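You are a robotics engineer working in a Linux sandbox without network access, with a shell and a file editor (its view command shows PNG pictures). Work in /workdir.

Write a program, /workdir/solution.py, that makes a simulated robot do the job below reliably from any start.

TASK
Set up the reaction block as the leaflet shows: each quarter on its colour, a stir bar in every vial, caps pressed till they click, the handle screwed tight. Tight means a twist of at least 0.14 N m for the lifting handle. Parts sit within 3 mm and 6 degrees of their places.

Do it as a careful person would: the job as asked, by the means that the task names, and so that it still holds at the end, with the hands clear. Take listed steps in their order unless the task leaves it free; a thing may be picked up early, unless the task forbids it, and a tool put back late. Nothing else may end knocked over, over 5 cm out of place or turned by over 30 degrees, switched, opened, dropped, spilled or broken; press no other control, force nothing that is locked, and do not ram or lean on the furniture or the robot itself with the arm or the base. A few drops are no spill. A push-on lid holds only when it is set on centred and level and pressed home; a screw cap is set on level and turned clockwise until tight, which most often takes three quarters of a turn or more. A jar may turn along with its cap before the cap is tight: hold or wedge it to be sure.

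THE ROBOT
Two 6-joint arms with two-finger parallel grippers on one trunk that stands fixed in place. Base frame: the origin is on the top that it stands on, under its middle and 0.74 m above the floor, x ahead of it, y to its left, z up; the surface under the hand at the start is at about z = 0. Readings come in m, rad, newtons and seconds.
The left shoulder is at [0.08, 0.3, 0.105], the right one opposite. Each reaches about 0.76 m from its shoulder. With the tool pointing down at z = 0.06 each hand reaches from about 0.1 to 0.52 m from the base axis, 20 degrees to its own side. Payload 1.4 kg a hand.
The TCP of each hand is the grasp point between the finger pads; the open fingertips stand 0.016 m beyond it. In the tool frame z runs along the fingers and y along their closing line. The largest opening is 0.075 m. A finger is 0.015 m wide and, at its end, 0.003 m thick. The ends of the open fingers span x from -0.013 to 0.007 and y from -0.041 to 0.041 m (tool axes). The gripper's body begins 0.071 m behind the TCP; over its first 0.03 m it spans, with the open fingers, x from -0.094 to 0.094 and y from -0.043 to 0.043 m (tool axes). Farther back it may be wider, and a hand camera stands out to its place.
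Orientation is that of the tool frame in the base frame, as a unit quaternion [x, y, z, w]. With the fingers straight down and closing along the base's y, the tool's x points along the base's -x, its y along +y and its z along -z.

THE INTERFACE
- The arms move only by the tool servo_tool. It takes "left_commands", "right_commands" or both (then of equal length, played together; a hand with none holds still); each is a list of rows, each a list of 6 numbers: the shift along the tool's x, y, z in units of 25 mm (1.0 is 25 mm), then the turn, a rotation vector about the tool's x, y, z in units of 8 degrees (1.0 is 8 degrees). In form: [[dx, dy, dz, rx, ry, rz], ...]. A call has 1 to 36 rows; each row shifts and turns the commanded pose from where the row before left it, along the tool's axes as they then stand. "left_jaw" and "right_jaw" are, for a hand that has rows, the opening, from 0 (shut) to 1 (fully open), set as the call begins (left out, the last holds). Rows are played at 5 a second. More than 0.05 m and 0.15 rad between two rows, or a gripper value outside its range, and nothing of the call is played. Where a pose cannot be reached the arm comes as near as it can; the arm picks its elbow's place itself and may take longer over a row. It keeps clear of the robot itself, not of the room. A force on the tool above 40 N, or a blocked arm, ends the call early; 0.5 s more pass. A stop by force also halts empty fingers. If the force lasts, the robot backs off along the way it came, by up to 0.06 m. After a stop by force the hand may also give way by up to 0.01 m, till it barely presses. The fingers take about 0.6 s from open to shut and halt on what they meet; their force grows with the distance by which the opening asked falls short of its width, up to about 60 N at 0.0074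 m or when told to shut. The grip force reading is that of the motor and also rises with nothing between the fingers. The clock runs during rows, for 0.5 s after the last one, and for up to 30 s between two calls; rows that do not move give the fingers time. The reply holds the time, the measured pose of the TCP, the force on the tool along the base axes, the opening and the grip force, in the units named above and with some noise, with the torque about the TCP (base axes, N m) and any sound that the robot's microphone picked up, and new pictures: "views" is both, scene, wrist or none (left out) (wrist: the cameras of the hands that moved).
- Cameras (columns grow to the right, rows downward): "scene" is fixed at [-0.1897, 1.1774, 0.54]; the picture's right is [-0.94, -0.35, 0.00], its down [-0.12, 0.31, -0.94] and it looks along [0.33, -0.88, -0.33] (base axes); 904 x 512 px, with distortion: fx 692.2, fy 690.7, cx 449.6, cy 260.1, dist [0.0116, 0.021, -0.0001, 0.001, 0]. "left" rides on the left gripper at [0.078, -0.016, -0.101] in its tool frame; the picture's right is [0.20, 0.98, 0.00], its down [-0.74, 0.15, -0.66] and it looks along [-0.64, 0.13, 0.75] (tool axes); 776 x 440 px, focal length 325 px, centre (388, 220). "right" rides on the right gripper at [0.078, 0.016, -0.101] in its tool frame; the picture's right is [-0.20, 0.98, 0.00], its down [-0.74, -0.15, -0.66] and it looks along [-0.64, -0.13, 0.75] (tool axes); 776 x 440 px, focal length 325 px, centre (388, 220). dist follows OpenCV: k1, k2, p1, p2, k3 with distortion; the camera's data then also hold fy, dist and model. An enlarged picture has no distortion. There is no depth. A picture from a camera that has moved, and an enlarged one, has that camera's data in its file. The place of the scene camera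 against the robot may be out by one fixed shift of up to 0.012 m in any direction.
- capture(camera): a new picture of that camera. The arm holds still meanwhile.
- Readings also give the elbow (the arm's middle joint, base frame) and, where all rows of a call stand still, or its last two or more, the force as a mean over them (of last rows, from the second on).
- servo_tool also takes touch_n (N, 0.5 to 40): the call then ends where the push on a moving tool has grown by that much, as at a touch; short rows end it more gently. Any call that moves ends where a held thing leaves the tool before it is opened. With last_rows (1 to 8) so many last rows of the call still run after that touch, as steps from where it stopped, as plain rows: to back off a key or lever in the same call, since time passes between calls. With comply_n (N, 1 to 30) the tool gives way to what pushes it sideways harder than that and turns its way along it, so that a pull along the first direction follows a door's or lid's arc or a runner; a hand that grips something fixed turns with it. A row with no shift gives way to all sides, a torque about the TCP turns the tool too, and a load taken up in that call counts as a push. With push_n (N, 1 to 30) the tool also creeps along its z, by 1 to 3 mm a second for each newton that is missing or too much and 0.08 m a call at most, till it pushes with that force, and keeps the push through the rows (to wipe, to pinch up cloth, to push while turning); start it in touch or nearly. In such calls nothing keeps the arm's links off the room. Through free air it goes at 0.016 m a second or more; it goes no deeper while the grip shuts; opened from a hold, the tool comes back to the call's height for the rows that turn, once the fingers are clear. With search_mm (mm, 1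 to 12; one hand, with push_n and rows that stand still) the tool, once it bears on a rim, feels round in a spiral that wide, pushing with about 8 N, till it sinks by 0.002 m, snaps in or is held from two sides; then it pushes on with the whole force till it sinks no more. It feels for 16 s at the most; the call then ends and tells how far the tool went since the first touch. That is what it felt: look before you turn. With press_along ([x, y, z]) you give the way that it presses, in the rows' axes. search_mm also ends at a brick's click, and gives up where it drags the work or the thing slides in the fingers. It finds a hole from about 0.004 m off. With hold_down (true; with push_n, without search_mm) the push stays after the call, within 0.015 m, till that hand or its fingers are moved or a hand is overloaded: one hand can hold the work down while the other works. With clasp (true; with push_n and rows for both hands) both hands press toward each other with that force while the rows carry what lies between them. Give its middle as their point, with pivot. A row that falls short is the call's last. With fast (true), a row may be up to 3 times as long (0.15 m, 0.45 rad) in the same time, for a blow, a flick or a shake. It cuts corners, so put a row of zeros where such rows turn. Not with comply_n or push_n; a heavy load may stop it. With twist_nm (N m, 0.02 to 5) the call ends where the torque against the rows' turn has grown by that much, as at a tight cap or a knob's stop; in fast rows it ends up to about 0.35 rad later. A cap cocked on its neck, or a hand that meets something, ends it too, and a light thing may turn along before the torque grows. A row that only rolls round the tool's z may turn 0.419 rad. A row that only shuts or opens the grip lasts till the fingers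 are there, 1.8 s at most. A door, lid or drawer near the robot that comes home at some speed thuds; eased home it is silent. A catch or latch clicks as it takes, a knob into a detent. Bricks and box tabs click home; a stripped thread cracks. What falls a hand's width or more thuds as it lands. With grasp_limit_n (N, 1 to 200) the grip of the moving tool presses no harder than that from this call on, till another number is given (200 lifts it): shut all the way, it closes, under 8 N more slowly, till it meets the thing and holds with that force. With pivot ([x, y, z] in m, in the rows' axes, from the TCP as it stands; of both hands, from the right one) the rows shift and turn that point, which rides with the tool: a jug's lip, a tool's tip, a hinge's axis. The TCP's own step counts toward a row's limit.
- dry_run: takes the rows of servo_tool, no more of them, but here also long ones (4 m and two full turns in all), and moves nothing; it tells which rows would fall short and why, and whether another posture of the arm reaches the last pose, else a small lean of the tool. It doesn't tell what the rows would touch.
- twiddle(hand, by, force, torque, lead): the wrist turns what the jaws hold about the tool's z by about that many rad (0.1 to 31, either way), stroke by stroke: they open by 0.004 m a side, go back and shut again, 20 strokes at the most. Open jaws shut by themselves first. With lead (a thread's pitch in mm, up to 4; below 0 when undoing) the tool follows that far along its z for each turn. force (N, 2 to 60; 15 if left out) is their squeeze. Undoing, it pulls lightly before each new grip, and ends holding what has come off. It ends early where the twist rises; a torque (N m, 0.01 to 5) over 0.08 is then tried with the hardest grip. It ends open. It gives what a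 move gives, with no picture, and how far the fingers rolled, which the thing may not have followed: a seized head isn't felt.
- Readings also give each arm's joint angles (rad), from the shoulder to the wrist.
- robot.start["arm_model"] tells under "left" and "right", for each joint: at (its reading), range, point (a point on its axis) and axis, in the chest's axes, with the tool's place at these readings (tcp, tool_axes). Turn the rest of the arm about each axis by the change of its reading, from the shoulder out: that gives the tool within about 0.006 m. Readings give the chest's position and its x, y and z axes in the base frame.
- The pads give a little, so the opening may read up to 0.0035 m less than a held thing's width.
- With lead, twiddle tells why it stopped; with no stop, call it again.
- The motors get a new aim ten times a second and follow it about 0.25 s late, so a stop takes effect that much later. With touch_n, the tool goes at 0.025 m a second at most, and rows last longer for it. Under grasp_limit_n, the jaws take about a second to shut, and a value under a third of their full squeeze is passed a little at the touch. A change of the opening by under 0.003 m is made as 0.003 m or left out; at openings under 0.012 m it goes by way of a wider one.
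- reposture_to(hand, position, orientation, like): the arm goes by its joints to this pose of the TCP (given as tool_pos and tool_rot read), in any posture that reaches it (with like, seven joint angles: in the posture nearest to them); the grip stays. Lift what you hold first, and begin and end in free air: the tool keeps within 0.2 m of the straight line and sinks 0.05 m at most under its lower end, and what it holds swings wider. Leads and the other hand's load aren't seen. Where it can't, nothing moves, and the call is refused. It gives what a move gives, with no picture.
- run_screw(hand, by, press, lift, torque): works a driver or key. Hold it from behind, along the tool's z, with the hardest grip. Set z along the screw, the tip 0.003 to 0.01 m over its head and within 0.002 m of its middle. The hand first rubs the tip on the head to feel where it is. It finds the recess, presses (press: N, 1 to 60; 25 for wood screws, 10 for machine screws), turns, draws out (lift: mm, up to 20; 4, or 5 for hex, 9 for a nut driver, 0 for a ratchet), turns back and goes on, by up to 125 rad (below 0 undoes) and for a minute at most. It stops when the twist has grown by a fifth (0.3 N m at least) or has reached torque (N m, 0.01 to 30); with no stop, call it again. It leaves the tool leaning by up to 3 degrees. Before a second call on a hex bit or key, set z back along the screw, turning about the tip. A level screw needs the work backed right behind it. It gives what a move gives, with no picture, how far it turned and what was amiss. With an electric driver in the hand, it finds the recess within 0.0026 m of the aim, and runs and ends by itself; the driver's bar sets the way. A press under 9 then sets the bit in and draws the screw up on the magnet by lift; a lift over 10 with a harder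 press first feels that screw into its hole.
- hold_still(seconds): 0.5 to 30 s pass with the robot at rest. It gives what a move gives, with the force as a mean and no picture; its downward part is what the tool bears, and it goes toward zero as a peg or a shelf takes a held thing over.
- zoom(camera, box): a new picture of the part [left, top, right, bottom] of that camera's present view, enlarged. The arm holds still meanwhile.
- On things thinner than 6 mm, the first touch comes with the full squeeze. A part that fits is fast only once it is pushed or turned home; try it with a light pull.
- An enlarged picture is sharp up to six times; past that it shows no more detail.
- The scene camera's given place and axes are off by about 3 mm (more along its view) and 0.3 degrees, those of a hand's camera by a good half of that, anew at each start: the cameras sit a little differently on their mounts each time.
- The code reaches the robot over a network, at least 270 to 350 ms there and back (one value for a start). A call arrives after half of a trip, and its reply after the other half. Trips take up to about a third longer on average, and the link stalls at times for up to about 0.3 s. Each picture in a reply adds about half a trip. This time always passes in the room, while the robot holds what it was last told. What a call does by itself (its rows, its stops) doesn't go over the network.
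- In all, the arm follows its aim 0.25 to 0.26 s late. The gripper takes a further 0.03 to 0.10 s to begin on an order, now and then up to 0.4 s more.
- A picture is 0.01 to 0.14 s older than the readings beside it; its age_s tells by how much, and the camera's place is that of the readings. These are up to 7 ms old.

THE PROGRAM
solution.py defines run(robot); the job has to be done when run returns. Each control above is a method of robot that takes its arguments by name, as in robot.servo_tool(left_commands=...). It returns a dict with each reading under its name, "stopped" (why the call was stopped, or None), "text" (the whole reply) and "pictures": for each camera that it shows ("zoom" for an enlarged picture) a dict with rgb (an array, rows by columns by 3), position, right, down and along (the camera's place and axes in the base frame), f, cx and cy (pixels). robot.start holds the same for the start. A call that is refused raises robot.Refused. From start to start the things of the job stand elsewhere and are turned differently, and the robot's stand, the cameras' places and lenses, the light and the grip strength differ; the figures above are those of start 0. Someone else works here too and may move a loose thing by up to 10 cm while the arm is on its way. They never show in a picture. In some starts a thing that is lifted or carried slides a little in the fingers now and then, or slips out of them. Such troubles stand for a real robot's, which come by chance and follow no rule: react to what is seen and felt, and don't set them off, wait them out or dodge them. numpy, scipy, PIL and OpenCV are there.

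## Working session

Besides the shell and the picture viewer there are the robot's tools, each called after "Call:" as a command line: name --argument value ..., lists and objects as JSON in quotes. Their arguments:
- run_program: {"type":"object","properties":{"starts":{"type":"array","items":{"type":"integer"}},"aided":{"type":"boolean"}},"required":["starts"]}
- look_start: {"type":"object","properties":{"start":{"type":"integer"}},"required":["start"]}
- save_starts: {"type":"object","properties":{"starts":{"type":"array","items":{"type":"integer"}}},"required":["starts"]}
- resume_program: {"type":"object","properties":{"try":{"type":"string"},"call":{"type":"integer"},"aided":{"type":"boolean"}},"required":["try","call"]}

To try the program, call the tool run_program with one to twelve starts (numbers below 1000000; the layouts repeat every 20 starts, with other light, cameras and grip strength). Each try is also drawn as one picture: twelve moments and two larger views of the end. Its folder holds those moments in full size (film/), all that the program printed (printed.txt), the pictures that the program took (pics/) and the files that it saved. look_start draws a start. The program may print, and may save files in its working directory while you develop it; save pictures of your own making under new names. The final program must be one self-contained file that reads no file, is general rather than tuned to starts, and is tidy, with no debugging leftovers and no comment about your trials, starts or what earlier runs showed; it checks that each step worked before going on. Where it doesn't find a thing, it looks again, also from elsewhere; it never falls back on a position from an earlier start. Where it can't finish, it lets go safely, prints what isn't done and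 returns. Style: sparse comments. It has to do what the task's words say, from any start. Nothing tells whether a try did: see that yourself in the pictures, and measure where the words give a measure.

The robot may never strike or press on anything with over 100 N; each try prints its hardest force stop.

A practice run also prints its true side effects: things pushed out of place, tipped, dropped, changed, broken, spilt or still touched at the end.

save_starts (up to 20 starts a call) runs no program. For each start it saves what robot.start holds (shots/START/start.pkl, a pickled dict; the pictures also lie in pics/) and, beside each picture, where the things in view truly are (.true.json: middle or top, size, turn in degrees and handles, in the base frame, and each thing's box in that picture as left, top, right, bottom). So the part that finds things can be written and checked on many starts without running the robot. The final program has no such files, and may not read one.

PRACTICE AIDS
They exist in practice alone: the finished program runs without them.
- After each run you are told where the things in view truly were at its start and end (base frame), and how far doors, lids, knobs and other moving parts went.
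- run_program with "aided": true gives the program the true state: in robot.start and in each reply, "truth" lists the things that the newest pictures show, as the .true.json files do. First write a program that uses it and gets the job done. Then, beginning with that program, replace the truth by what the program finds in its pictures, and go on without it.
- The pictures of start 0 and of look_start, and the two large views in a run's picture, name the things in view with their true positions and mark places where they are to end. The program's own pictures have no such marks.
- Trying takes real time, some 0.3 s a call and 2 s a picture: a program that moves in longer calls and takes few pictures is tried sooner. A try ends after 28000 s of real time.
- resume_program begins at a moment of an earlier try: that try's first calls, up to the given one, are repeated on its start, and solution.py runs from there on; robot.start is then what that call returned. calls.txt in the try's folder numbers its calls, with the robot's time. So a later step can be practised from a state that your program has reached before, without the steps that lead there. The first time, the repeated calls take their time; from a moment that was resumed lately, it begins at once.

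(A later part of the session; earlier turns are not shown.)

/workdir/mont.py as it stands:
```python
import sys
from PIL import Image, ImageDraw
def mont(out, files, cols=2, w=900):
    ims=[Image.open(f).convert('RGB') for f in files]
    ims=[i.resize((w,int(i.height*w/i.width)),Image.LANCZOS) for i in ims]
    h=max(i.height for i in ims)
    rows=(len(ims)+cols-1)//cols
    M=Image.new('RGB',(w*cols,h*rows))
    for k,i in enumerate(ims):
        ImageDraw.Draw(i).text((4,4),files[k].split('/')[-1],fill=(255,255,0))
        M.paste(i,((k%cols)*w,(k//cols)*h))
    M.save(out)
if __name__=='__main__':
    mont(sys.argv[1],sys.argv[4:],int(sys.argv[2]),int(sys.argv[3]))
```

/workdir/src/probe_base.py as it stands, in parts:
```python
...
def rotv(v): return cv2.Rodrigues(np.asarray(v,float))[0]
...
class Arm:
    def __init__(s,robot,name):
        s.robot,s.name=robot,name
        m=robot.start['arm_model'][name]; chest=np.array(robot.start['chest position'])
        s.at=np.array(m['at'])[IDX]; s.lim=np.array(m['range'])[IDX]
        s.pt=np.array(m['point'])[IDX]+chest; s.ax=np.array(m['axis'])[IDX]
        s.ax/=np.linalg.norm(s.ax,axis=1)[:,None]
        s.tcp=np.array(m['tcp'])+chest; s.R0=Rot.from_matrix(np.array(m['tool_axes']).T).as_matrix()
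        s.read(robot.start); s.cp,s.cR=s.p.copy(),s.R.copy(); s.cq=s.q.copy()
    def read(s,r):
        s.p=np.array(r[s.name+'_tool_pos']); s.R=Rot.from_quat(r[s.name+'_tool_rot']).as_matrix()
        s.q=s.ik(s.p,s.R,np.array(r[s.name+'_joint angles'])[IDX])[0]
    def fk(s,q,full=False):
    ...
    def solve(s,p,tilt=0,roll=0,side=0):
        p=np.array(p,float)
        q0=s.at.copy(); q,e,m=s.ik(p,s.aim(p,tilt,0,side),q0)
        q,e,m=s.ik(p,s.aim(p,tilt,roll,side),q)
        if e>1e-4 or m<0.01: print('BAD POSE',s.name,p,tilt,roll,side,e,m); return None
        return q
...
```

View /workdir/view/m.png

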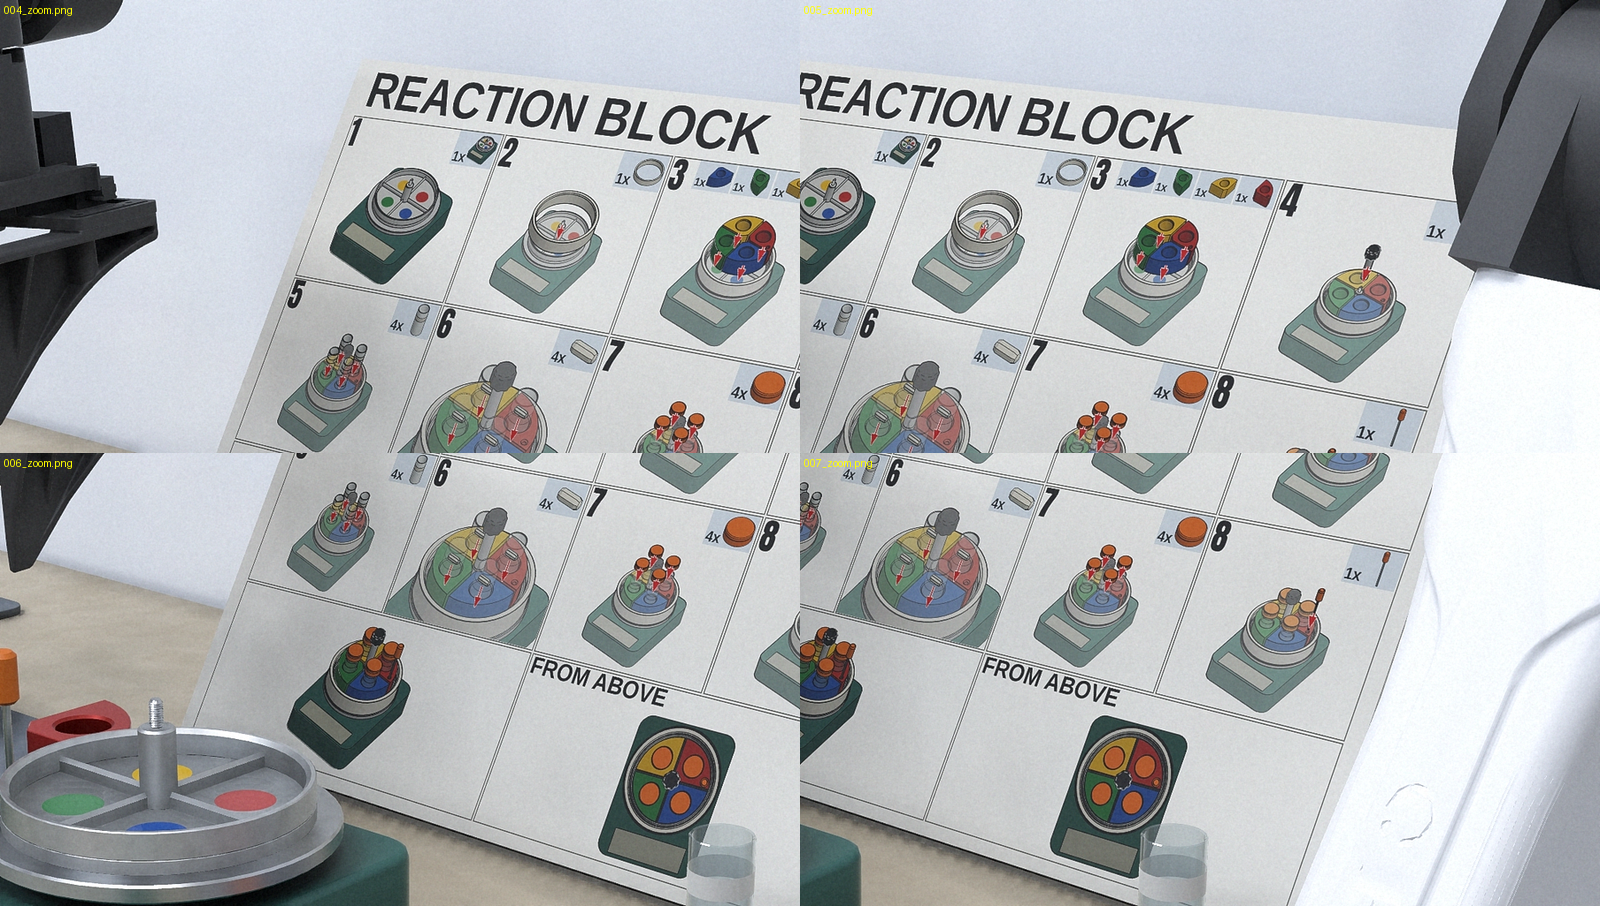

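```bash
cd /workdir; ls runs/005_start3/pics | grep png | tr '\n' ' '; du -sh runs/005_start3; df -h /workdir | tail -1
```

```text
000_left.png 000_right.png 000_scene.png 001_left.png 001_right.png 002_left.png 002_right.png 003_left.png 003_right.png 005_left.png 005_right.png 006_left.png 006_right.png 007_left.png 007_right.png 009_left.png 009_right.png 012_left.png 013_left.png 014_left.png 016_zoom.png 017_left.png 018_left.png 020_left.png 021_left.png 023_left.png 024_left.png 026_left.png 027_left.png 029_left.png 030_left.png 031_left.png 033_left.png 034_left.png 035_left.png 036_left.png 038_left.png 039_left.png 040_left.png 041_right.png 043_right.png 044_right.png 045_zoom.png 046_right.png 048_right.png 049_right.png 051_right.png 052_right.png 054_right.png 055_right.png 057_right.png 058_right.png 059_right.png 061_right.png 062_right.png 063_right.png 065_right.png 066_right.png 067_right.png 068_right.png 070_right.png 36M	runs/005_start3
/dev/vda        252G  1.6G   80G   2% /
```

```bash
cd /workdir; P=runs/005_start3/pics; python3 mont.py view/m.png 2 776 $P/002_left.png $P/002_right.png $P/003_left.png $P/003_right.png $P/005_left.png $P/005_right.png $P/012_left.png $P/013_left.png; python3 mont.py view/m2.png 2 776 $P/014_left.png $P/016_zoom.png $P/018_left.png $P/023_left.png $P/041_right.png $P/045_zoom.png
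```

```text
(no output)
```

View /workdir/view/m.png

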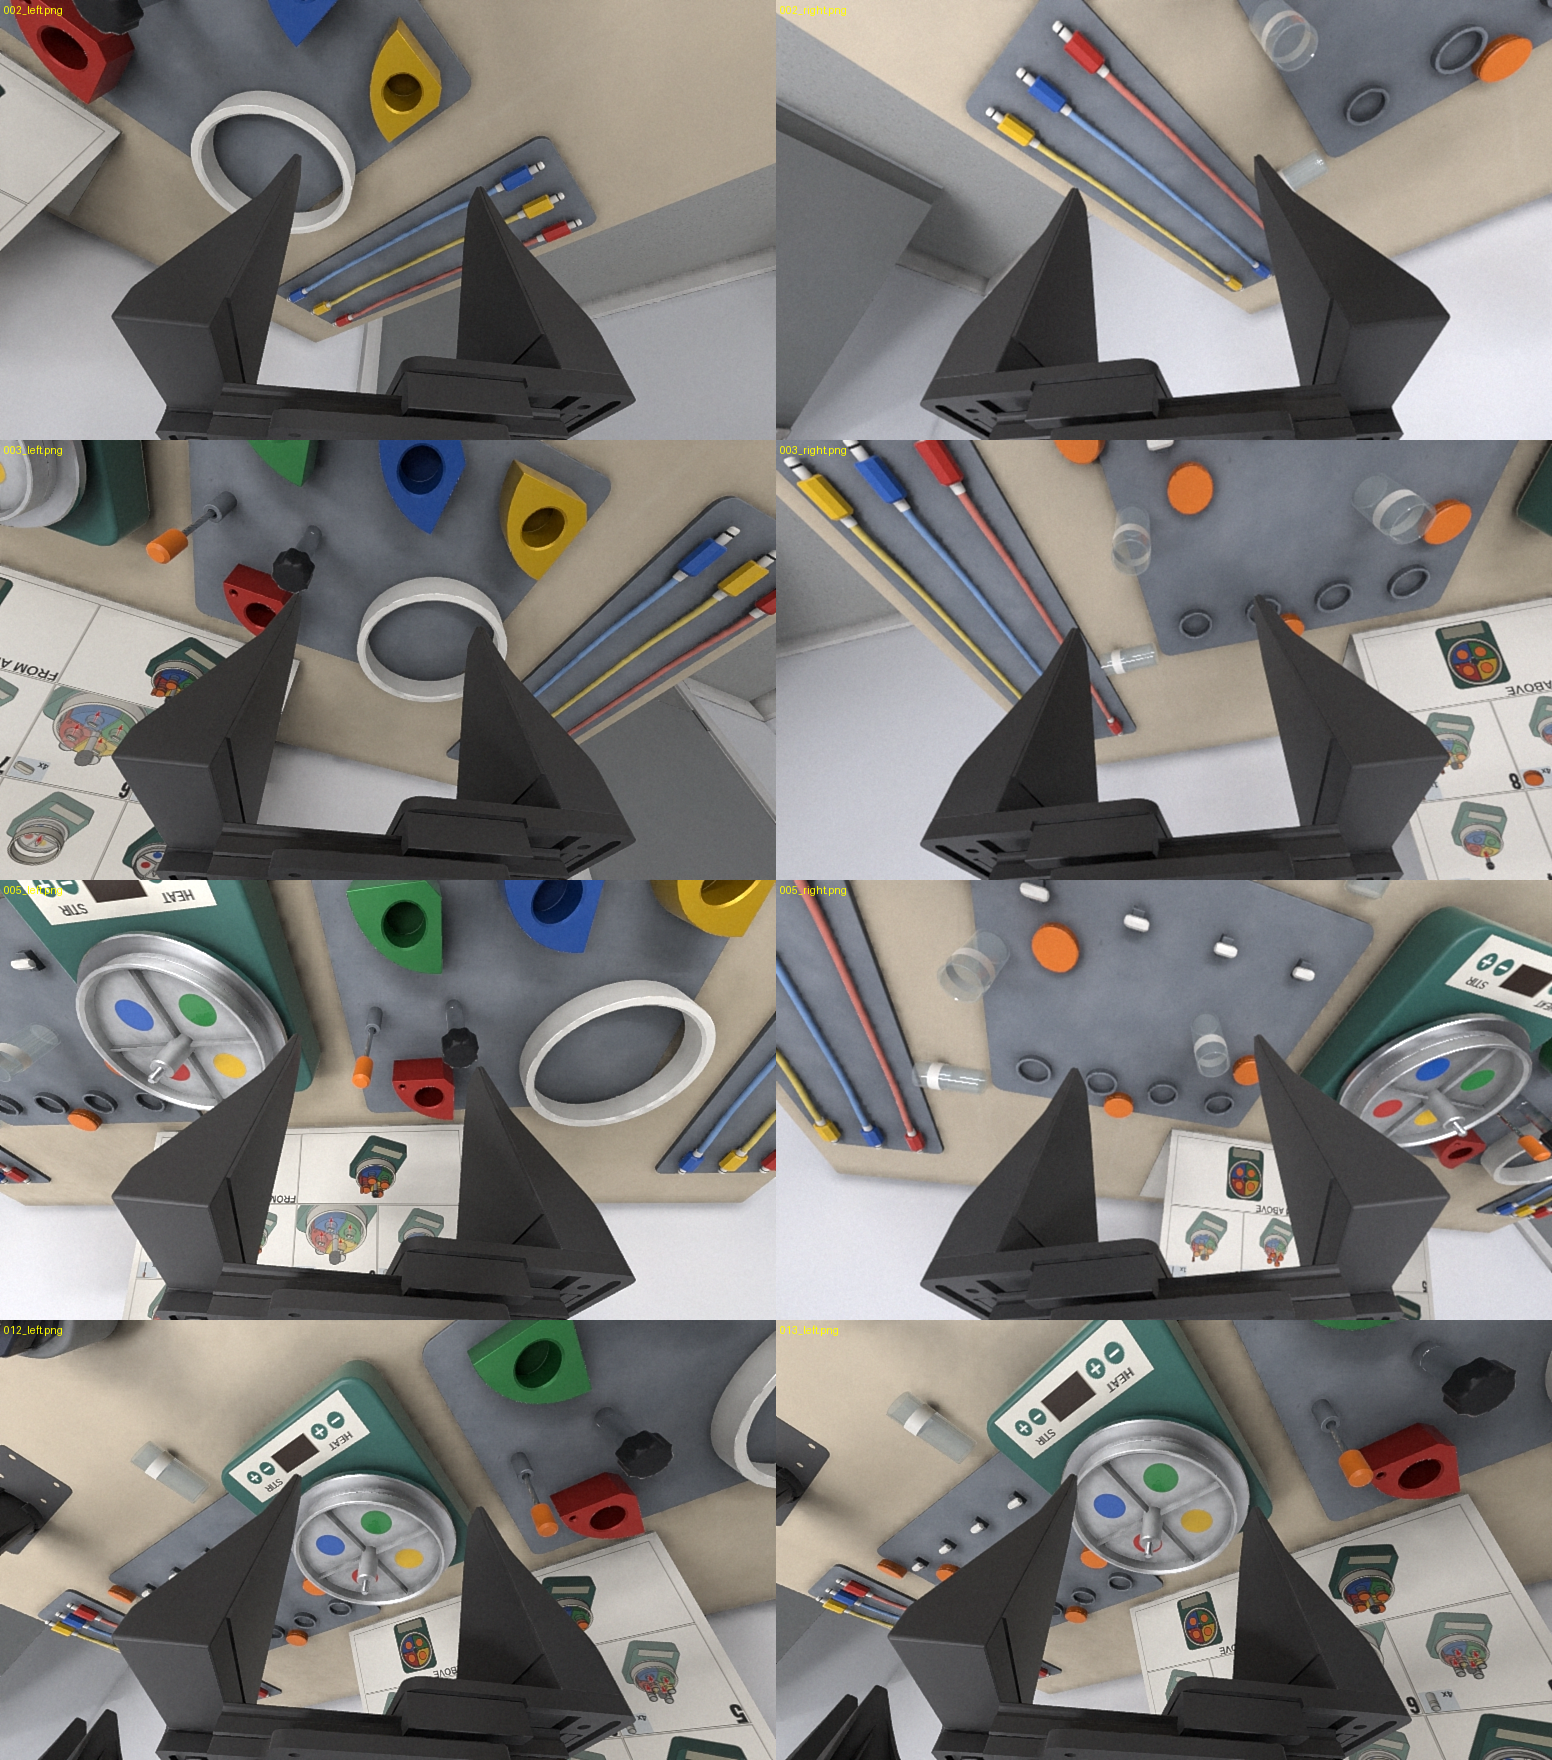

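View /workdir/view/m2.png

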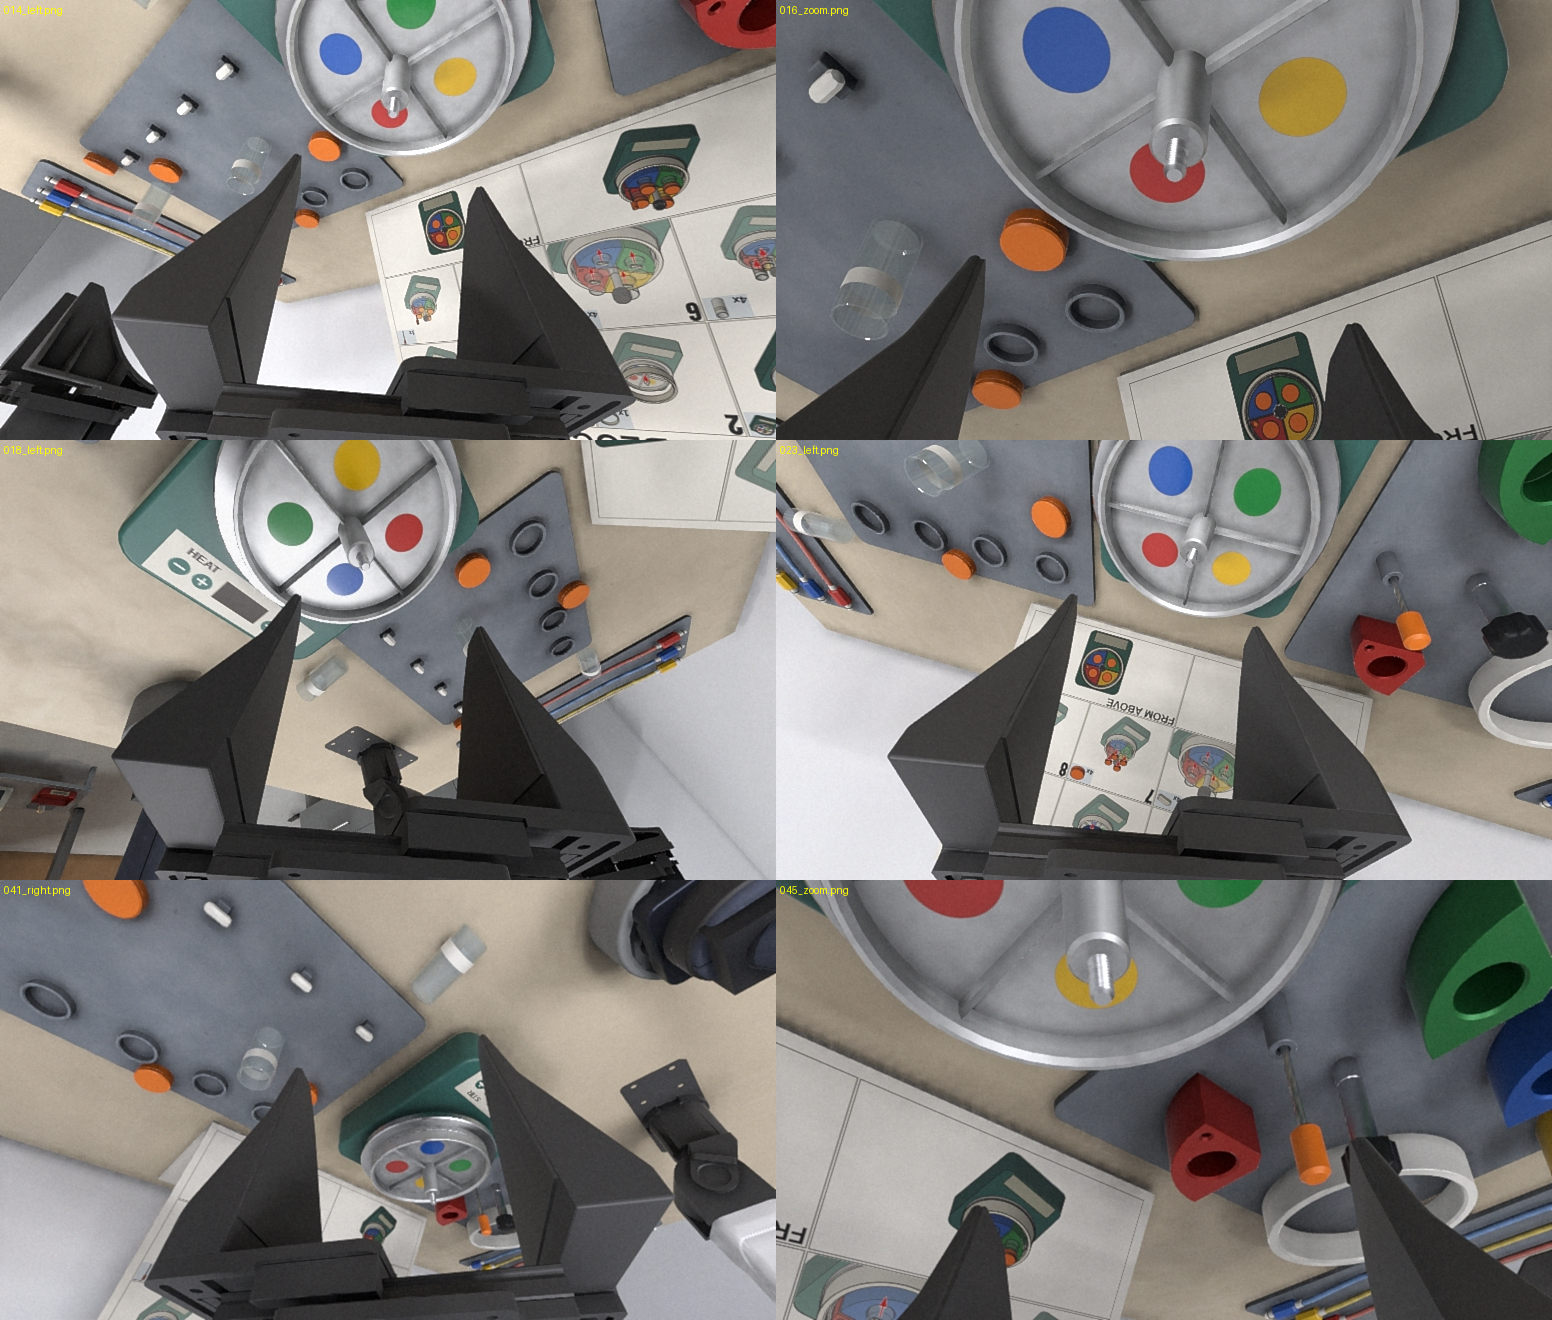

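```bash
cd /workdir; cat > ba.py <<'EOF'
import numpy as np, cv2, json, glob, pickle, sys
from scipy.spatial.transform import Rotation as Rot
from scipy.optimize import least_squares
from scipy.sparse import lil_matrix
d=sys.argv[1]
log=pickle.load(open(d+'/log.pkl','rb'))
V=[]
for f in sorted(glob.glob(d+'/pics/*.png')):
    if 'scene' in f or 'zoom' in f: continue
    j=json.load(open(f[:-4]+'.json')); h='left' if 'left' in f else 'right'
    e=[e for e in log[1:] if h in e[3] and np.allclose(e[3][h]['position'],j['position'],atol=1e-5)]
    if not e: continue
    R=Rot.from_matrix(np.array([j['right'],j['down'],j['along']]).T).as_matrix()
    V.append(dict(f=f,h=h,c=np.array(j['position']),R=R,fl=j['f'],e=e[0],im=cv2.imread(f)))
mask={}
for h in ('left','right'):
    m=np.percentile(np.array([v['im'].max(2) for v in V if v['h']==h]),60,axis=0)<95
    m[:140]=0
    mask[h]=255-cv2.dilate(m.astype(np.uint8)*255,np.ones((13,13)))
sift=cv2.SIFT_create(2500,contrastThreshold=0.015)
for v in V:
    k,de=sift.detectAndCompute(cv2.cvtColor(v['im'],cv2.COLOR_BGR2GRAY),mask[v['h']])
    v['k']=np.array([p.pt for p in k]); v['d']=np.sqrt(de/de.sum(1,keepdims=True))
    v['n']=(v['k']+0.25-[388,220])/v['fl']
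par={}
def find(a):
    while par.setdefault(a,a)!=a: a=par[a]
    return a
bf=cv2.BFMatcher()
for i,a in enumerate(V):
    for j in range(i+1,len(V)):
        b=V[j]
        ms=[m for m,n in bf.knnMatch(a['d'],b['d'],k=2) if m.distance<0.7*n.distance]
        if len(ms)<12: continue
        ia=np.array([m.queryIdx for m in ms]); ib=np.array([m.trainIdx for m in ms])
        ra=np.c_[a['n'][ia],np.ones(len(ia))]@a['R'].T; rb=np.c_[b['n'][ib],np.ones(len(ia))]@b['R'].T
        E,inl=cv2.findEssentialMat(a['n'][ia],b['n'][ib],np.eye(3),cv2.RANSAC,0.999,0.8/325)
        if inl is None or inl.sum()<12: continue
        for x,y,o in zip(ia,ib,inl.ravel()):
            if o: par[find((i,x))]=find((j,y))
T={}
for a in list(par): T.setdefault(find(a),[]).append(a)
tracks=[];X=[]
for t in T.values():
    if len(t)<3 or len({i for i,_ in t})<len(t): continue
    A=np.zeros((3,3));b=np.zeros(3);D=[]
    for i,k in t:
        r=V[i]['R']@np.r_[V[i]['n'][k],1];r/=np.linalg.norm(r);P=np.eye(3)-np.outer(r,r);A+=P;b+=P@V[i]['c'];D.append(r)
    if np.linalg.eigvalsh(A)[0]/len(t)<0.003: continue
    x=np.linalg.solve(A,b)
    if not(-0.1<x[2]<0.35 and 0<x[0]<0.9): continue
    if max(np.linalg.norm(np.cross(r,(x-V[i]['c'])/np.linalg.norm(x-V[i]['c']))) for r,(i,k) in zip(D,t))>0.12 or min(r@(x-V[i]['c']) for r,(i,k) in zip(D,t))<0: continue
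    tracks.append(t);X.append(x)
X=np.array(X);print(len(V),'views',len(X),'tracks')
ci=np.array([i for t in tracks for i,_ in t]);pi=np.array([n for n,t in enumerate(tracks) for _ in t]);uv=np.array([V[i]['n'][k] for t in tracks for i,k in t])
C=np.array([v['c'] for v in V]);R=np.array([v['R'] for v in V]);C0=C.copy();R0=R.copy();n=len(V)
def skew(v):
    S=np.zeros(v.shape[:-1]+(3,3));S[...,0,1]=-v[...,2];S[...,0,2]=v[...,1];S[...,1,0]=v[...,2];S[...,1,2]=-v[...,0];S[...,2,0]=-v[...,1];S[...,2,1]=v[...,0];return S
import scipy.sparse as sp, scipy.sparse.linalg as spl
for it,sc in enumerate([20,10,5,5,3,3,2,2,1,1,1,1,.6,.6,.6,.6,.6,.6]):
    dW=X[pi]-C[ci];P=np.einsum('nji,nj->ni',R[ci],dW);r=(P[:,:2]/P[:,2:]-uv)*325
    w=1/np.sqrt(1+(r**2).sum(1)/sc**2)
    Jp=np.zeros((len(r),2,3));Jp[:,0,0]=Jp[:,1,1]=1/P[:,2];Jp[:,:,2]=-P[:,:2]/P[:,2:]**2
    JX=325*np.einsum('nij,nkj->nik',Jp,R[ci])*w[:,None,None];JR=JX@skew(dW)
    Jall=np.concatenate([-JX,JR,JX],2);cols=np.concatenate([ci[:,None]*6+np.arange(6),6*n+pi[:,None]*3+np.arange(3)],1)
    J=sp.csr_matrix((Jall.ravel(),(np.repeat(np.arange(2*len(r)),9),np.repeat(cols,2,0).ravel())),shape=(2*len(r),6*n+3*len(X)))
    pw=np.r_[np.tile([1/.01]*3+[1/.1]*3,n),np.full(3*len(X),10.)]**2*0.25
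    pr=np.r_[np.c_[C-C0,Rot.from_matrix(R@R0.transpose(0,2,1)).as_rotvec()].ravel(),np.zeros(3*len(X))]
    dx=-spl.spsolve((J.T@J+sp.diags(pw)).tocsc(),J.T@(r*w[:,None]).ravel()+pw*pr)
    dc=dx[:6*n].reshape(n,6);C=C+dc[:,:3];R=Rot.from_rotvec(dc[:,3:]).as_matrix()@R;X=X+dx[6*n:].reshape(-1,3)
e=np.linalg.norm(r,axis=1);print('median px',np.median(e))
for i,v in enumerate(V): v['Ct']=C[i];v['Rt']=R[i];v['nobs']=int(((ci==i)&(e<1)).sum())
pickle.dump(([{k:v[k] for k in ('f','h','c','R','Ct','Rt','nobs','e','fl')} for v in V],X,log[0][1]),open(d+'/ba.pkl','wb'))
EOF
time python3 ba.py runs/005_start3 & python3 ba.py runs/005_start10; wait
cat > t.py <<'EOF'
import pickle,numpy as np,sys
from scipy.spatial.transform import Rotation as Rot
np.set_printoptions(precision=1,suppress=True,linewidth=200)
V,X,s=pickle.load(open('runs/005_start3/ba.pkl','rb'))
for v in V:
    if v['nobs']<25: continue
    r=v['e'][2];Rt=Rot.from_quat(r[v['h']+'_tool_rot']).as_matrix();p=np.array(r[v['h']+'_tool_pos'])
    dR=v['Rt']@v['R'].T; pt=v['Ct']+dR@(p-v['c'])
    print(v['f'][-13:-4],v['nobs'],'rot(tool)',np.degrees(Rt.T@Rot.from_matrix(dR).as_rotvec()),'tcp',(pt-p)*1e3,np.degrees(v['e'][6 if v['h']=='left' else 7]).round())
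EOF
python3 t.py
```

```text
56 views 826 tracks
median px 0.24099259189516944
56 views 1197 tracks
median px 0.2445765521042964
/001_left 93 rot(tool) [ 3.5 -0.4  0.9] tcp [ -5.3 -10.    2. ] [ 0.  4. 90. 83. 90.  0.]
001_right 49 rot(tool) [-1.3 -2.8 -0.2] tcp [9.4 2.  0.4] [ 0.  4. 90. 83. 90.  0.]
/003_left 91 rot(tool) [ 3.7 -0.1  0.6] tcp [ -4.  -12.4   1.4] [-12.  -9. 100.  84.  90.  -0.]
003_right 44 rot(tool) [-0.9 -2.5  0.3] tcp [9.  0.3 1.3] [-0. -9. 99. 84. 90. -0.]
/005_left 62 rot(tool) [ 2.9 -0.4  0.6] tcp [-4.1 -8.7  0.5] [ 17.  -9. 100.  84.  90.   0.]
005_right 49 rot(tool) [ 0.4 -1.4  0.3] tcp [6.1 0.9 2.2] [ 28.  -9. 100.  84.  90.  -0.]
/006_left 100 rot(tool) [2.8 0.1 0.6] tcp [-4.9 -2.7  3.6] [17. 11. 74. 83. 90.  0.]
006_right 60 rot(tool) [ 0.3 -1.2  0.2] tcp [3.  2.5 4.2] [29. 11. 74. 83. 90. -0.]
/007_left 131 rot(tool) [3.4 0.2 0.9] tcp [-7.5 -9.8  3.3] [-11.  11.  74.  83.  90.  -0.]
007_right 55 rot(tool) [-1.  -2.4  0.3] tcp [4.8 4.8 5. ] [ 0. 12. 74. 83. 90.  0.]
/012_left 66 rot(tool) [2.2 0.1 0.6] tcp [-1.7 -4.7  0.4] [45. -9. 99. 85. 90.  0.]
/013_left 90 rot(tool) [2.2 0.1 0.7] tcp [-1.4 -2.8  0.5] [45. -3. 94. 81. 90.  0.]
/014_left 154 rot(tool) [1.8 0.3 1. ] tcp [0.1 0.5 1. ] [45.  5. 84. 74. 90.  0.]
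/017_left 109 rot(tool) [ 1.6 -0.8  1. ] tcp [-0.5 -0.7 -0.9] [ 51.   4.  86.  72.  92. -39.]
/020_left 120 rot(tool) [ 1.5 -0.9  1.4] tcp [-1.6 -1.9 -1.3] [ 52.   3.  87.  72.  92. -40.]
/021_left 162 rot(tool) [1.8 0.3 1.4] tcp [-1.2 -0.8  1. ] [46.  6. 83. 73. 90. -0.]
/023_left 80 rot(tool) [1.4 1.4 1.4] tcp [-1.7  0.5  2. ] [40.  4. 86. 72. 89. 39.]
/024_left 139 rot(tool) [0.  1.9 1.3] tcp [-3.4 -0.1  2. ] [37. -2. 95. 70. 88. 81.]
/026_left 155 rot(tool) [1.8 0.3 0.9] tcp [0.1 0.4 1.2] [45.  6. 83. 73. 90.  0.]
/027_left 187 rot(tool) [1.6 1.3 1.4] tcp [ 0.8  1.2 -1.5] [ 53.   3.  88.  69. 108.   8.]
/029_left 155 rot(tool) [1.7 0.4 1.4] tcp [-0.8 -0.5  0.5] [46.  2. 89. 67. 90.  0.]
/030_left 110 rot(tool) [ 1.7 -0.6  1.2] tcp [-0.9 -1.8  3.2] [38.  2. 89. 67. 72. -7.]
/031_left 174 rot(tool) [1.7 0.3 1.1] tcp [0.3 0.7 0.7] [45.  2. 89. 67. 90. -0.]
/033_left 135 rot(tool) [1.7 0.4 1.1] tcp [0.9 0.4 0.8] [45.  0. 97. 60. 90. -0.]
/034_left 166 rot(tool) [1.7 0.3 1.2] tcp [-0.2  0.7  0.8] [45.  2. 83. 71. 90. -0.]
/035_left 132 rot(tool) [1.9 0.1 1.3] tcp [-2.4 -3.2  0.3] [40. -5. 94. 72. 90.  0.]
/036_left 149 rot(tool) [1.7 0.2 0.9] tcp [-0.6 -1.6 -0.1] [45. -4. 94. 72. 90.  0.]
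/038_left 124 rot(tool) [1.7 0.3 1. ] tcp [ 0.4 -0.9 -0.5] [51. -4. 94. 72. 90.  0.]
/039_left 150 rot(tool) [1.8 0.2 1.3] tcp [-1.6 -2.5  0.1] [46. -4. 94. 72. 90.  0.]
/040_left 56 rot(tool) [ 3.  -0.4  1. ] tcp [ -4.7 -10.    0.6] [14. -9. 99. 84. 90. -0.]
043_right 157 rot(tool) [ 0.7 -0.2 -0.4] tcp [-1.2 -1.7 -1.3] [58. 13. 77. 73. 90.  0.]
044_right 214 rot(tool) [ 0.3 -0.1 -0.6] tcp [-3.9 -1.2 -1.7] [58. 23. 64. 67. 90.  1.]
046_right 141 rot(tool) [ 0.1 -0.5 -0.8] tcp [-2.8 -1.9 -1.4] [54. 21. 68. 65. 88. 40.]
048_right 157 rot(tool) [-0.5 -0.6 -0.7] tcp [-2.8 -3.1 -1.2] [51. 14. 81. 60. 87. 83.]
049_right 149 rot(tool) [ 0.  -0.6 -0.4] tcp [-1.2 -2.8 -0.9] [53. 20. 69. 64. 88. 41.]
051_right 200 rot(tool) [ 0.4 -0.1 -0.4] tcp [-2.2 -2.2 -1.6] [58. 23. 64. 66. 89.  0.]
052_right 122 rot(tool) [ 0.2  0.6 -0.4] tcp [-3.  -2.1 -2. ] [ 63.  21.  69.  64.  92. -41.]
055_right 225 rot(tool) [ 0.4 -0.1 -0.8] tcp [-3.9 -1.2 -1.4] [59. 23. 63. 67. 90. -1.]
057_right 139 rot(tool) [ 0.3  0.7 -0.6] tcp [-3.6 -1.  -1.1] [52. 20. 71. 60. 72. -5.]
058_right 189 rot(tool) [ 0.2  0.  -0.6] tcp [-2.3 -2.4 -1.6] [58. 19. 72. 59. 89. -0.]
059_right 235 rot(tool) [ 0.2 -0.5 -0.5] tcp [-1.8 -1.9 -1.8] [ 64.  19.  72.  59. 108.   5.]
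061_right 204 rot(tool) [ 0.2  0.  -0.8] tcp [-3.9 -1.4 -1.5] [59. 18. 72. 59. 91.  0.]
062_right 189 rot(tool) [ 0.2  0.1 -0.8] tcp [-3.  -2.  -1.1] [59. 17. 81. 51. 91.  0.]
063_right 208 rot(tool) [ 0.1 -0.1 -0.7] tcp [-4.  -1.2 -1.6] [59. 18. 66. 63. 90.  0.]
065_right 184 rot(tool) [ 0.5  0.1 -0.5] tcp [-0.6 -3.3 -2.2] [64. 12. 79. 63. 90.  0.]
066_right 190 rot(tool) [ 0.4 -0.1 -0.7] tcp [-2.5 -1.5 -1.3] [58. 11. 79. 63. 90.  0.]
067_right 162 rot(tool) [ 0.2 -0.3 -0.7] tcp [-2.2 -0.1 -0.1] [53. 12. 79. 63. 90.  0.]
068_right 194 rot(tool) [ 0.5 -0.1 -0.5] tcp [-1.  -1.6 -1.3] [58. 11. 79. 63. 90.  0.]
070_right 62 rot(tool) [ 0.1 -1.6  0.2] tcp [6.9 2.6 3.9] [ 18.  -9. 100.  84.  90.  -0.]
real	1m51.358s
user	1m50.053s
sys	0m2.038s
```

```bash
cd /workdir; cat > t.py <<'EOF'
import pickle,numpy as np,sys
np.set_printoptions(precision=1,suppress=True,linewidth=200)
for d in ('runs/005_start3','runs/005_start10'):
    log=pickle.load(open(d+'/log.pkl','rb'))[1:]
    for h,(a,b) in (('L',(4,6)),('R',(5,7))):
        cq=np.array([e[a] for e in log]);q=np.array([e[b] for e in log])
        dq=np.diff(cq,axis=0);off=(cq-q)[1:]*1e3
        print(d[-6:],h,' | '.join('%5.1f±%.1f %5.1f±%.1f'%(off[dq[:,j]>0.03,j].mean(),off[dq[:,j]>0.03,j].std(),off[dq[:,j]<-0.03,j].mean(),off[dq[:,j]<-0.03,j].std()) for j in range(6)))
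for s in range(20):
    st=pickle.load(open(f'shots/{s}/start.pkl','rb'))
    print([(round(p['f']),p['rgb'].shape[:2],p.get('model'),p['cx']) for c,p in st['pictures'].items() if c!='scene'],end=' ' if s%2==0 else '\n')
EOF
python3 t.py
```

```text
start3 L   3.3±3.9  -8.8±2.3 |  10.3±2.3  -7.6±3.3 |   2.4±6.2 -13.8±1.5 |   7.3±1.4  -5.4±1.5 |   1.7±0.9  -6.6±1.2 |   4.0±2.1  -8.4±1.2
start3 R   3.0±3.1  -5.8±2.3 |   7.8±2.9 -13.2±3.8 |   7.0±4.3 -10.6±4.1 |   8.1±3.4  -4.5±3.0 |   8.4±2.1  -7.5±1.8 |   7.5±2.2  -5.9±1.1
tart10 L   4.3±2.1  -7.4±2.9 |   7.2±3.0  -6.9±3.8 |   5.2±3.2 -12.8±3.4 |   7.8±2.5  -4.2±1.7 |   5.5±2.8  -7.3±2.2 |   2.7±1.8  -8.3±3.1
tart10 R   7.8±9.2  -8.9±5.2 |  15.0±9.6  -5.2±11.8 |  15.3±7.5  -9.7±10.8 | -34.1±69.5 -13.2±30.4 | -10.9±14.6  -0.5±10.7 |  27.5±29.1  -5.0±12.9
[(325, (440, 776), None, 388.0), (325, (440, 776), None, 388.0)] [(325, (440, 776), None, 388.0), (325, (440, 776), None, 388.0)]
[(325, (440, 776), None, 388.0), (325, (440, 776), None, 388.0)] [(325, (440, 776), None, 388.0), (325, (440, 776), None, 388.0)]
[(325, (440, 776), None, 388.0), (325, (440, 776), None, 388.0)] [(325, (440, 776), None, 388.0), (325, (440, 776), None, 388.0)]
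[(325, (440, 776), None, 388.0), (325, (440, 776), None, 388.0)] [(325, (440, 776), None, 388.0), (325, (440, 776), None, 388.0)]
[(325, (440, 776), None, 388.0), (325, (440, 776), None, 388.0)] [(325, (440, 776), None, 388.0), (325, (440, 776), None, 388.0)]
[(325, (440, 776), None, 388.0), (325, (440, 776), None, 388.0)] [(325, (440, 776), None, 388.0), (325, (440, 776), None, 388.0)]
[(325, (440, 776), None, 388.0), (325, (440, 776), None, 388.0)] [(325, (440, 776), None, 388.0), (325, (440, 776), None, 388.0)]
[(325, (440, 776), None, 388.0), (325, (440, 776), None, 388.0)] [(325, (440, 776), None, 388.0), (325, (440, 776), None, 388.0)]
[(325, (440, 776), None, 388.0), (325, (440, 776), None, 388.0)] [(325, (440, 776), None, 388.0), (325, (440, 776), None, 388.0)]
[(325, (440, 776), None, 388.0), (325, (440, 776), None, 388.0)] [(325, (440, 776), None, 388.0), (325, (440, 776), None, 388.0)]
```

```bash
cd /workdir; cat > t.py <<'EOF'
import pickle,numpy as np,sys
np.set_printoptions(precision=0,suppress=True,linewidth=200)
log=pickle.load(open('runs/005_start10/log.pkl','rb'))[1:]
for e in log[29:40]:
    print(e[0],np.degrees(e[5]),(e[5]-e[7])*1e3,e[2].get('right_force'),[l for l in e[2]['text'].split('\n') if ':' not in l or not l.startswith(('left_','right_','chest','clock'))][:1])
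EOF
python3 t.py
```

```text
30 [ -0.  -9. 100.  84.  90.   0.] [-2. -4.  2.  5.  4.  2.] [1.7, 0.0, 1.4] ["left joints allow a turn about the tool's z of: [2.269, -2.269]"]
31 [ 60.  -9. 100.  84.  90.   0.] [-2.  5. -4.  3.  1.  0.] [0.9, -5.5, -3.2] ["right joints allow a turn about the tool's z of: [2.269, -2.269]"]
32 [60. 29. 58. 64. 90.  0.] [ -8.  10.  -9.  -7.   3. -10.] [-0.1, -0.4, -1.2] ["right joints allow a turn about the tool's z of: [2.094, -2.094]"]
33 [60. 43. 35. 61. 90.  0.] [ -8.  17.   6. -67.   2.   9.] [-6.4, -9.8, -3.1] ["right joints allow a turn about the tool's z of: [2.094, -2.094]"]
34 [60. 43. 35. 61. 90.  0.] [ -8.  17.   6. -67.   2.   9.] None ['2.06 times; it has an f, cx and cy of its own']
35 [56. 38. 47. 56. 88. 42.] [-11. -12.  22. -42.  13.  12.] [3.0, 4.8, 4.6] ["right joints allow a turn about the tool's z of: [1.222, -2.793]"]
36 [54. 29. 65. 46. 86. 86.] [ -8. -22.  14. -11.  -5.   9.] [3.1, 4.4, 2.0] ["right joints allow a turn about the tool's z of: [0.524, -3.665]"]
37 [56. 38. 47. 56. 88. 42.] [ 3.  5.  2.  0.  9. -6.] [-3.3, -5.8, -3.7] ["right joints allow a turn about the tool's z of: [1.222, -2.793]"]
38 [60. 43. 35. 61. 90.  0.] [ 19.  28. -13.   9. -30.  -7.] [-2.0, -9.7, -2.5] ["right joints allow a turn about the tool's z of: [2.094, -2.094]"]
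39 [ 63.  38.  47.  56.  92. -42.] [  5.  -1.  24.   8.   6. -12.] [3.7, 4.3, 5.0] ["right joints allow a turn about the tool's z of: [2.793, -1.222]"]
40 [ 65.  29.  65.  46.  94. -86.] [ 28.   4.  23.  56. -39. -23.] [6.1, 3.2, 4.1] ["right joints allow a turn about the tool's z of: [3.665, -0.524]"]
```

```bash
cd /workdir
sed -i "s|^ci=np.array|pickle.dump(([{k:v[k] for k in ('f','h','c','R','e','fl')} for v in V],[[(i,V[i]['n'][k]) for i,k in t] for t in tracks],X),open(d+'/tracks.pkl','wb'))\nci=np.array|" ba.py
export OMP_NUM_THREADS=1; python3 ba.py runs/005_start3 & python3 ba.py runs/005_start10; wait
cat > ba2.py <<'EOF'
import numpy as np, pickle, sys, cv2
from scipy.spatial.transform import Rotation as Rot
from scipy.optimize import least_squares
np.set_printoptions(precision=2,suppress=True,linewidth=200)
exec(open('src/probe_base.py').read())
d=sys.argv[1]
V,tracks,X0=pickle.load(open(d+'/tracks.pkl','rb'))
log=pickle.load(open(d+'/log.pkl','rb'))
class Fake: start=log[0][1]
A={h:Arm(Fake,h) for h in ('left','right')}
dirs={}
for h,k in (('left',6),('right',7)):
    link=A[h].q.copy(); b=0.003
    for e in log[1:]:
        link=np.clip(link,e[k]-b,e[k]+b); dirs[h,e[0]]=(e[k]-link)/b
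for v in V:
    a=A[v['h']];q=v['e'][6 if v['h']=='left' else 7];p,R,P,Ax=a.fk(q,True);v['q']=q;v['dir']=dirs[v['h'],v['e'][0]]
    v['mt']=R.T@(v['c']-p);v['mR']=R.T@v['R']
    ms=[(1,(P[1]+P[2])/2,1.2),(2,(P[2]+P[3])/2,1.0),(3,p-0.17*R[:,2],0.5),(5,p-0.09*R[:,2],0.9)]
    v['tau']=np.array([sum(np.cross(c-P[j],[0,0,-9.8*m])@Ax[j] for k,c,m in ms if k>=j) for j in range(6)])
ci=np.array([i for t in tracks for i,_ in t]);pi=np.array([n for n,t in enumerate(tracks) for _ in t]);uv=np.array([u for t in tracks for i,u in t])
names=['off','comp','back','mount_t','mount_r','base_t','base_r'];sz=[6,6,6,3,3,3,3];N=sum(sz)
def cams(x):
    C=[];Rs=[]
    for v in V:
        y=x[:N] if v['h']=='left' else x[N:]
        p,R=A[v['h']].fk(v['q']+y[:6]+y[6:12]*v['tau']-y[12:18]*v['dir'])
        c=p+R@(v['mt']+y[18:21]);R=R@rotv(y[21:24])@v['mR'];B=rotv(y[27:30]);o=A[v['h']].pt[0]
        C.append(B@(c-o)+o+y[24:27]);Rs.append(B@R)
    return np.array(C),np.array(Rs)
W=np.ones(len(ci))
def reproj(x):
    C,R=cams(x);r=np.einsum('nij,nj->ni',R[ci],np.c_[uv,np.ones(len(uv))]);r/=np.linalg.norm(r,axis=1)[:,None]
    Pm=(np.eye(3)-r[:,:,None]*r[:,None,:])*W[:,None,None]**2
    M=np.zeros((len(tracks),3,3));b=np.zeros((len(tracks),3));np.add.at(M,pi,Pm);np.add.at(b,pi,np.einsum('nij,nj->ni',Pm,C[ci]))
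    X=np.linalg.solve(M+1e-9*np.eye(3),b[...,None])[...,0];P=np.einsum('nji,nj->ni',R[ci],X[pi]-C[ci])
    return (P[:,:2]/P[:,2:]-uv)*325,X
for label,sig in (('offsets only',[.04,1e-6,1e-6,.002,.003,1e-6,1e-6]),('+backlash',[.04,1e-6,.005,.002,.003,1e-6,1e-6]),('+compliance',[.04,.01,.005,.002,.003,1e-6,1e-6]),('+base',[.04,.01,.005,.002,.003,.004,.02])):
    s=np.tile(np.repeat(sig,sz),2);x=np.zeros(2*N);W[:]=1
    for sc in (8,4,2,1,1,.7,.7,.7):
        r,X=reproj(x);W=1/np.sqrt(1+(r**2).sum(1)/sc**2);r,X=reproj(x)
        J=np.array([((reproj(x+1e-5*np.eye(2*N)[k])[0]-r)*W[:,None]).ravel()/1e-5 if s[k]>1e-5 else np.zeros(r.size) for k in range(2*N)]).T
        x=x-np.linalg.solve(J.T@J+np.diag(1/s**2),J.T@(r*W[:,None]).ravel()+x/s**2)
    r,X=reproj(x);print(label,'median px %.2f'%np.median(np.linalg.norm(r,axis=1)))
    if label.startswith(('+c','+bas')):
      for y in (x[:N],x[N:]): print('  off',np.degrees(y[:6]),'comp',np.degrees(y[6:12]),'back',np.degrees(y[12:18]),'\n     mt',y[18:21]*1e3,np.degrees(y[21:24]),'base',y[24:27]*1e3,np.degrees(y[27:30]))
    pickle.dump((V,cams(x),X),open(d+'/ba2%s.pkl'%label[:4],'wb'))
EOF
python3 ba2.py runs/005_start3 > a.txt & python3 ba2.py runs/005_start10 > b.txt; wait; cat a.txt b.txt
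```

```text
56 views 826 tracks
median px 0.24099259189516944
56 views 1197 tracks
median px 0.2445765521042964
offsets only median px 0.98
+backlash median px 0.52
+compliance median px 0.45
  off [-1.75 -0.64  0.42  1.41 -3.38 -2.98] comp [ 0.    0.08  0.04  0.29  1.25 -0.1 ] back [0.17 0.05 0.04 0.03 0.03 0.04] 
     mt [-0.02 -0.37 -1.05] [-0.05  0.17  0.03] base [0. 0. 0.] [0. 0. 0.]
  off [ 0.81  0.13 -0.4   0.14 -0.59  1.51] comp [0.   0.07 0.03 0.31 0.38 0.46] back [ 0.11  0.02 -0.01 -0.01  0.01  0.04] 
     mt [-0.4  -1.27 -1.67] [-0.38  0.12 -0.  ] base [0. 0. 0.] [0. 0. 0.]
+base median px 0.44
  off [-1.22 -0.64 -0.24  1.59 -3.4  -2.99] comp [ 0.    0.06  0.1   0.18  1.05 -0.48] back [0.17 0.04 0.03 0.03 0.03 0.04] 
     mt [ 0.44 -0.41 -0.84] [-0.05  0.11  0.03] base [0.5  1.42 0.18] [-0.02  0.47  0.3 ]
  off [ 0.52  0.57 -0.36  0.01 -0.66  1.53] comp [0.   0.06 0.01 0.33 0.42 0.38] back [ 0.11  0.02 -0.01 -0.01  0.01  0.04] 
     mt [-0.15 -1.09 -1.29] [-0.33  0.15 -0.  ] base [-0.5  -1.4  -0.19] [-0.14 -0.47  0.13]
offsets only median px 1.07
+backlash median px 0.76
+compliance median px 0.66
  off [-1.56  1.38  0.62 -2.78 -4.58  2.29] comp [ 0.    0.   -0.12  0.46  0.9   0.05] back [0.12 0.   0.01 0.03 0.   0.03] 
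     mt [0.26 1.05 2.37] [-0.11  0.12 -0.03] base [0. 0. 0.] [0. 0. 0.]
  off [-1.45  1.88  4.8  -2.09 -0.95 -4.08] comp [ 0.   -0.01 -0.85  1.72 -1.16  1.26] back [ 0.12  0.06 -0.03  0.05  0.08  0.19] 
     mt [-2.63  0.5  -0.48] [ 0.05  0.04 -0.04] base [0. 0. 0.] [0. 0. 0.]
+base median px 0.65
  off [-1.34  1.17 -0.33 -2.5  -4.66  2.29] comp [ 0.   -0.    0.    0.22  0.61 -0.11] back [ 0.12 -0.    0.    0.03  0.    0.02] 
     mt [-0.02  1.02  1.53] [-0.11  0.12 -0.03] base [ 0.05  0.92 -0.61] [0.57 0.11 0.33]
  off [-1.17  1.95  4.85 -2.49 -1.03 -4.1 ] comp [ 0.   -0.02 -0.82  1.58 -1.31  1.11] back [ 0.12  0.06 -0.02  0.04  0.08  0.19] 
     mt [-2.38  0.78 -0.59] [ 0.08  0.02 -0.04] base [-0.05 -0.92  0.6 ] [-0.05 -0.11 -0.29]
```

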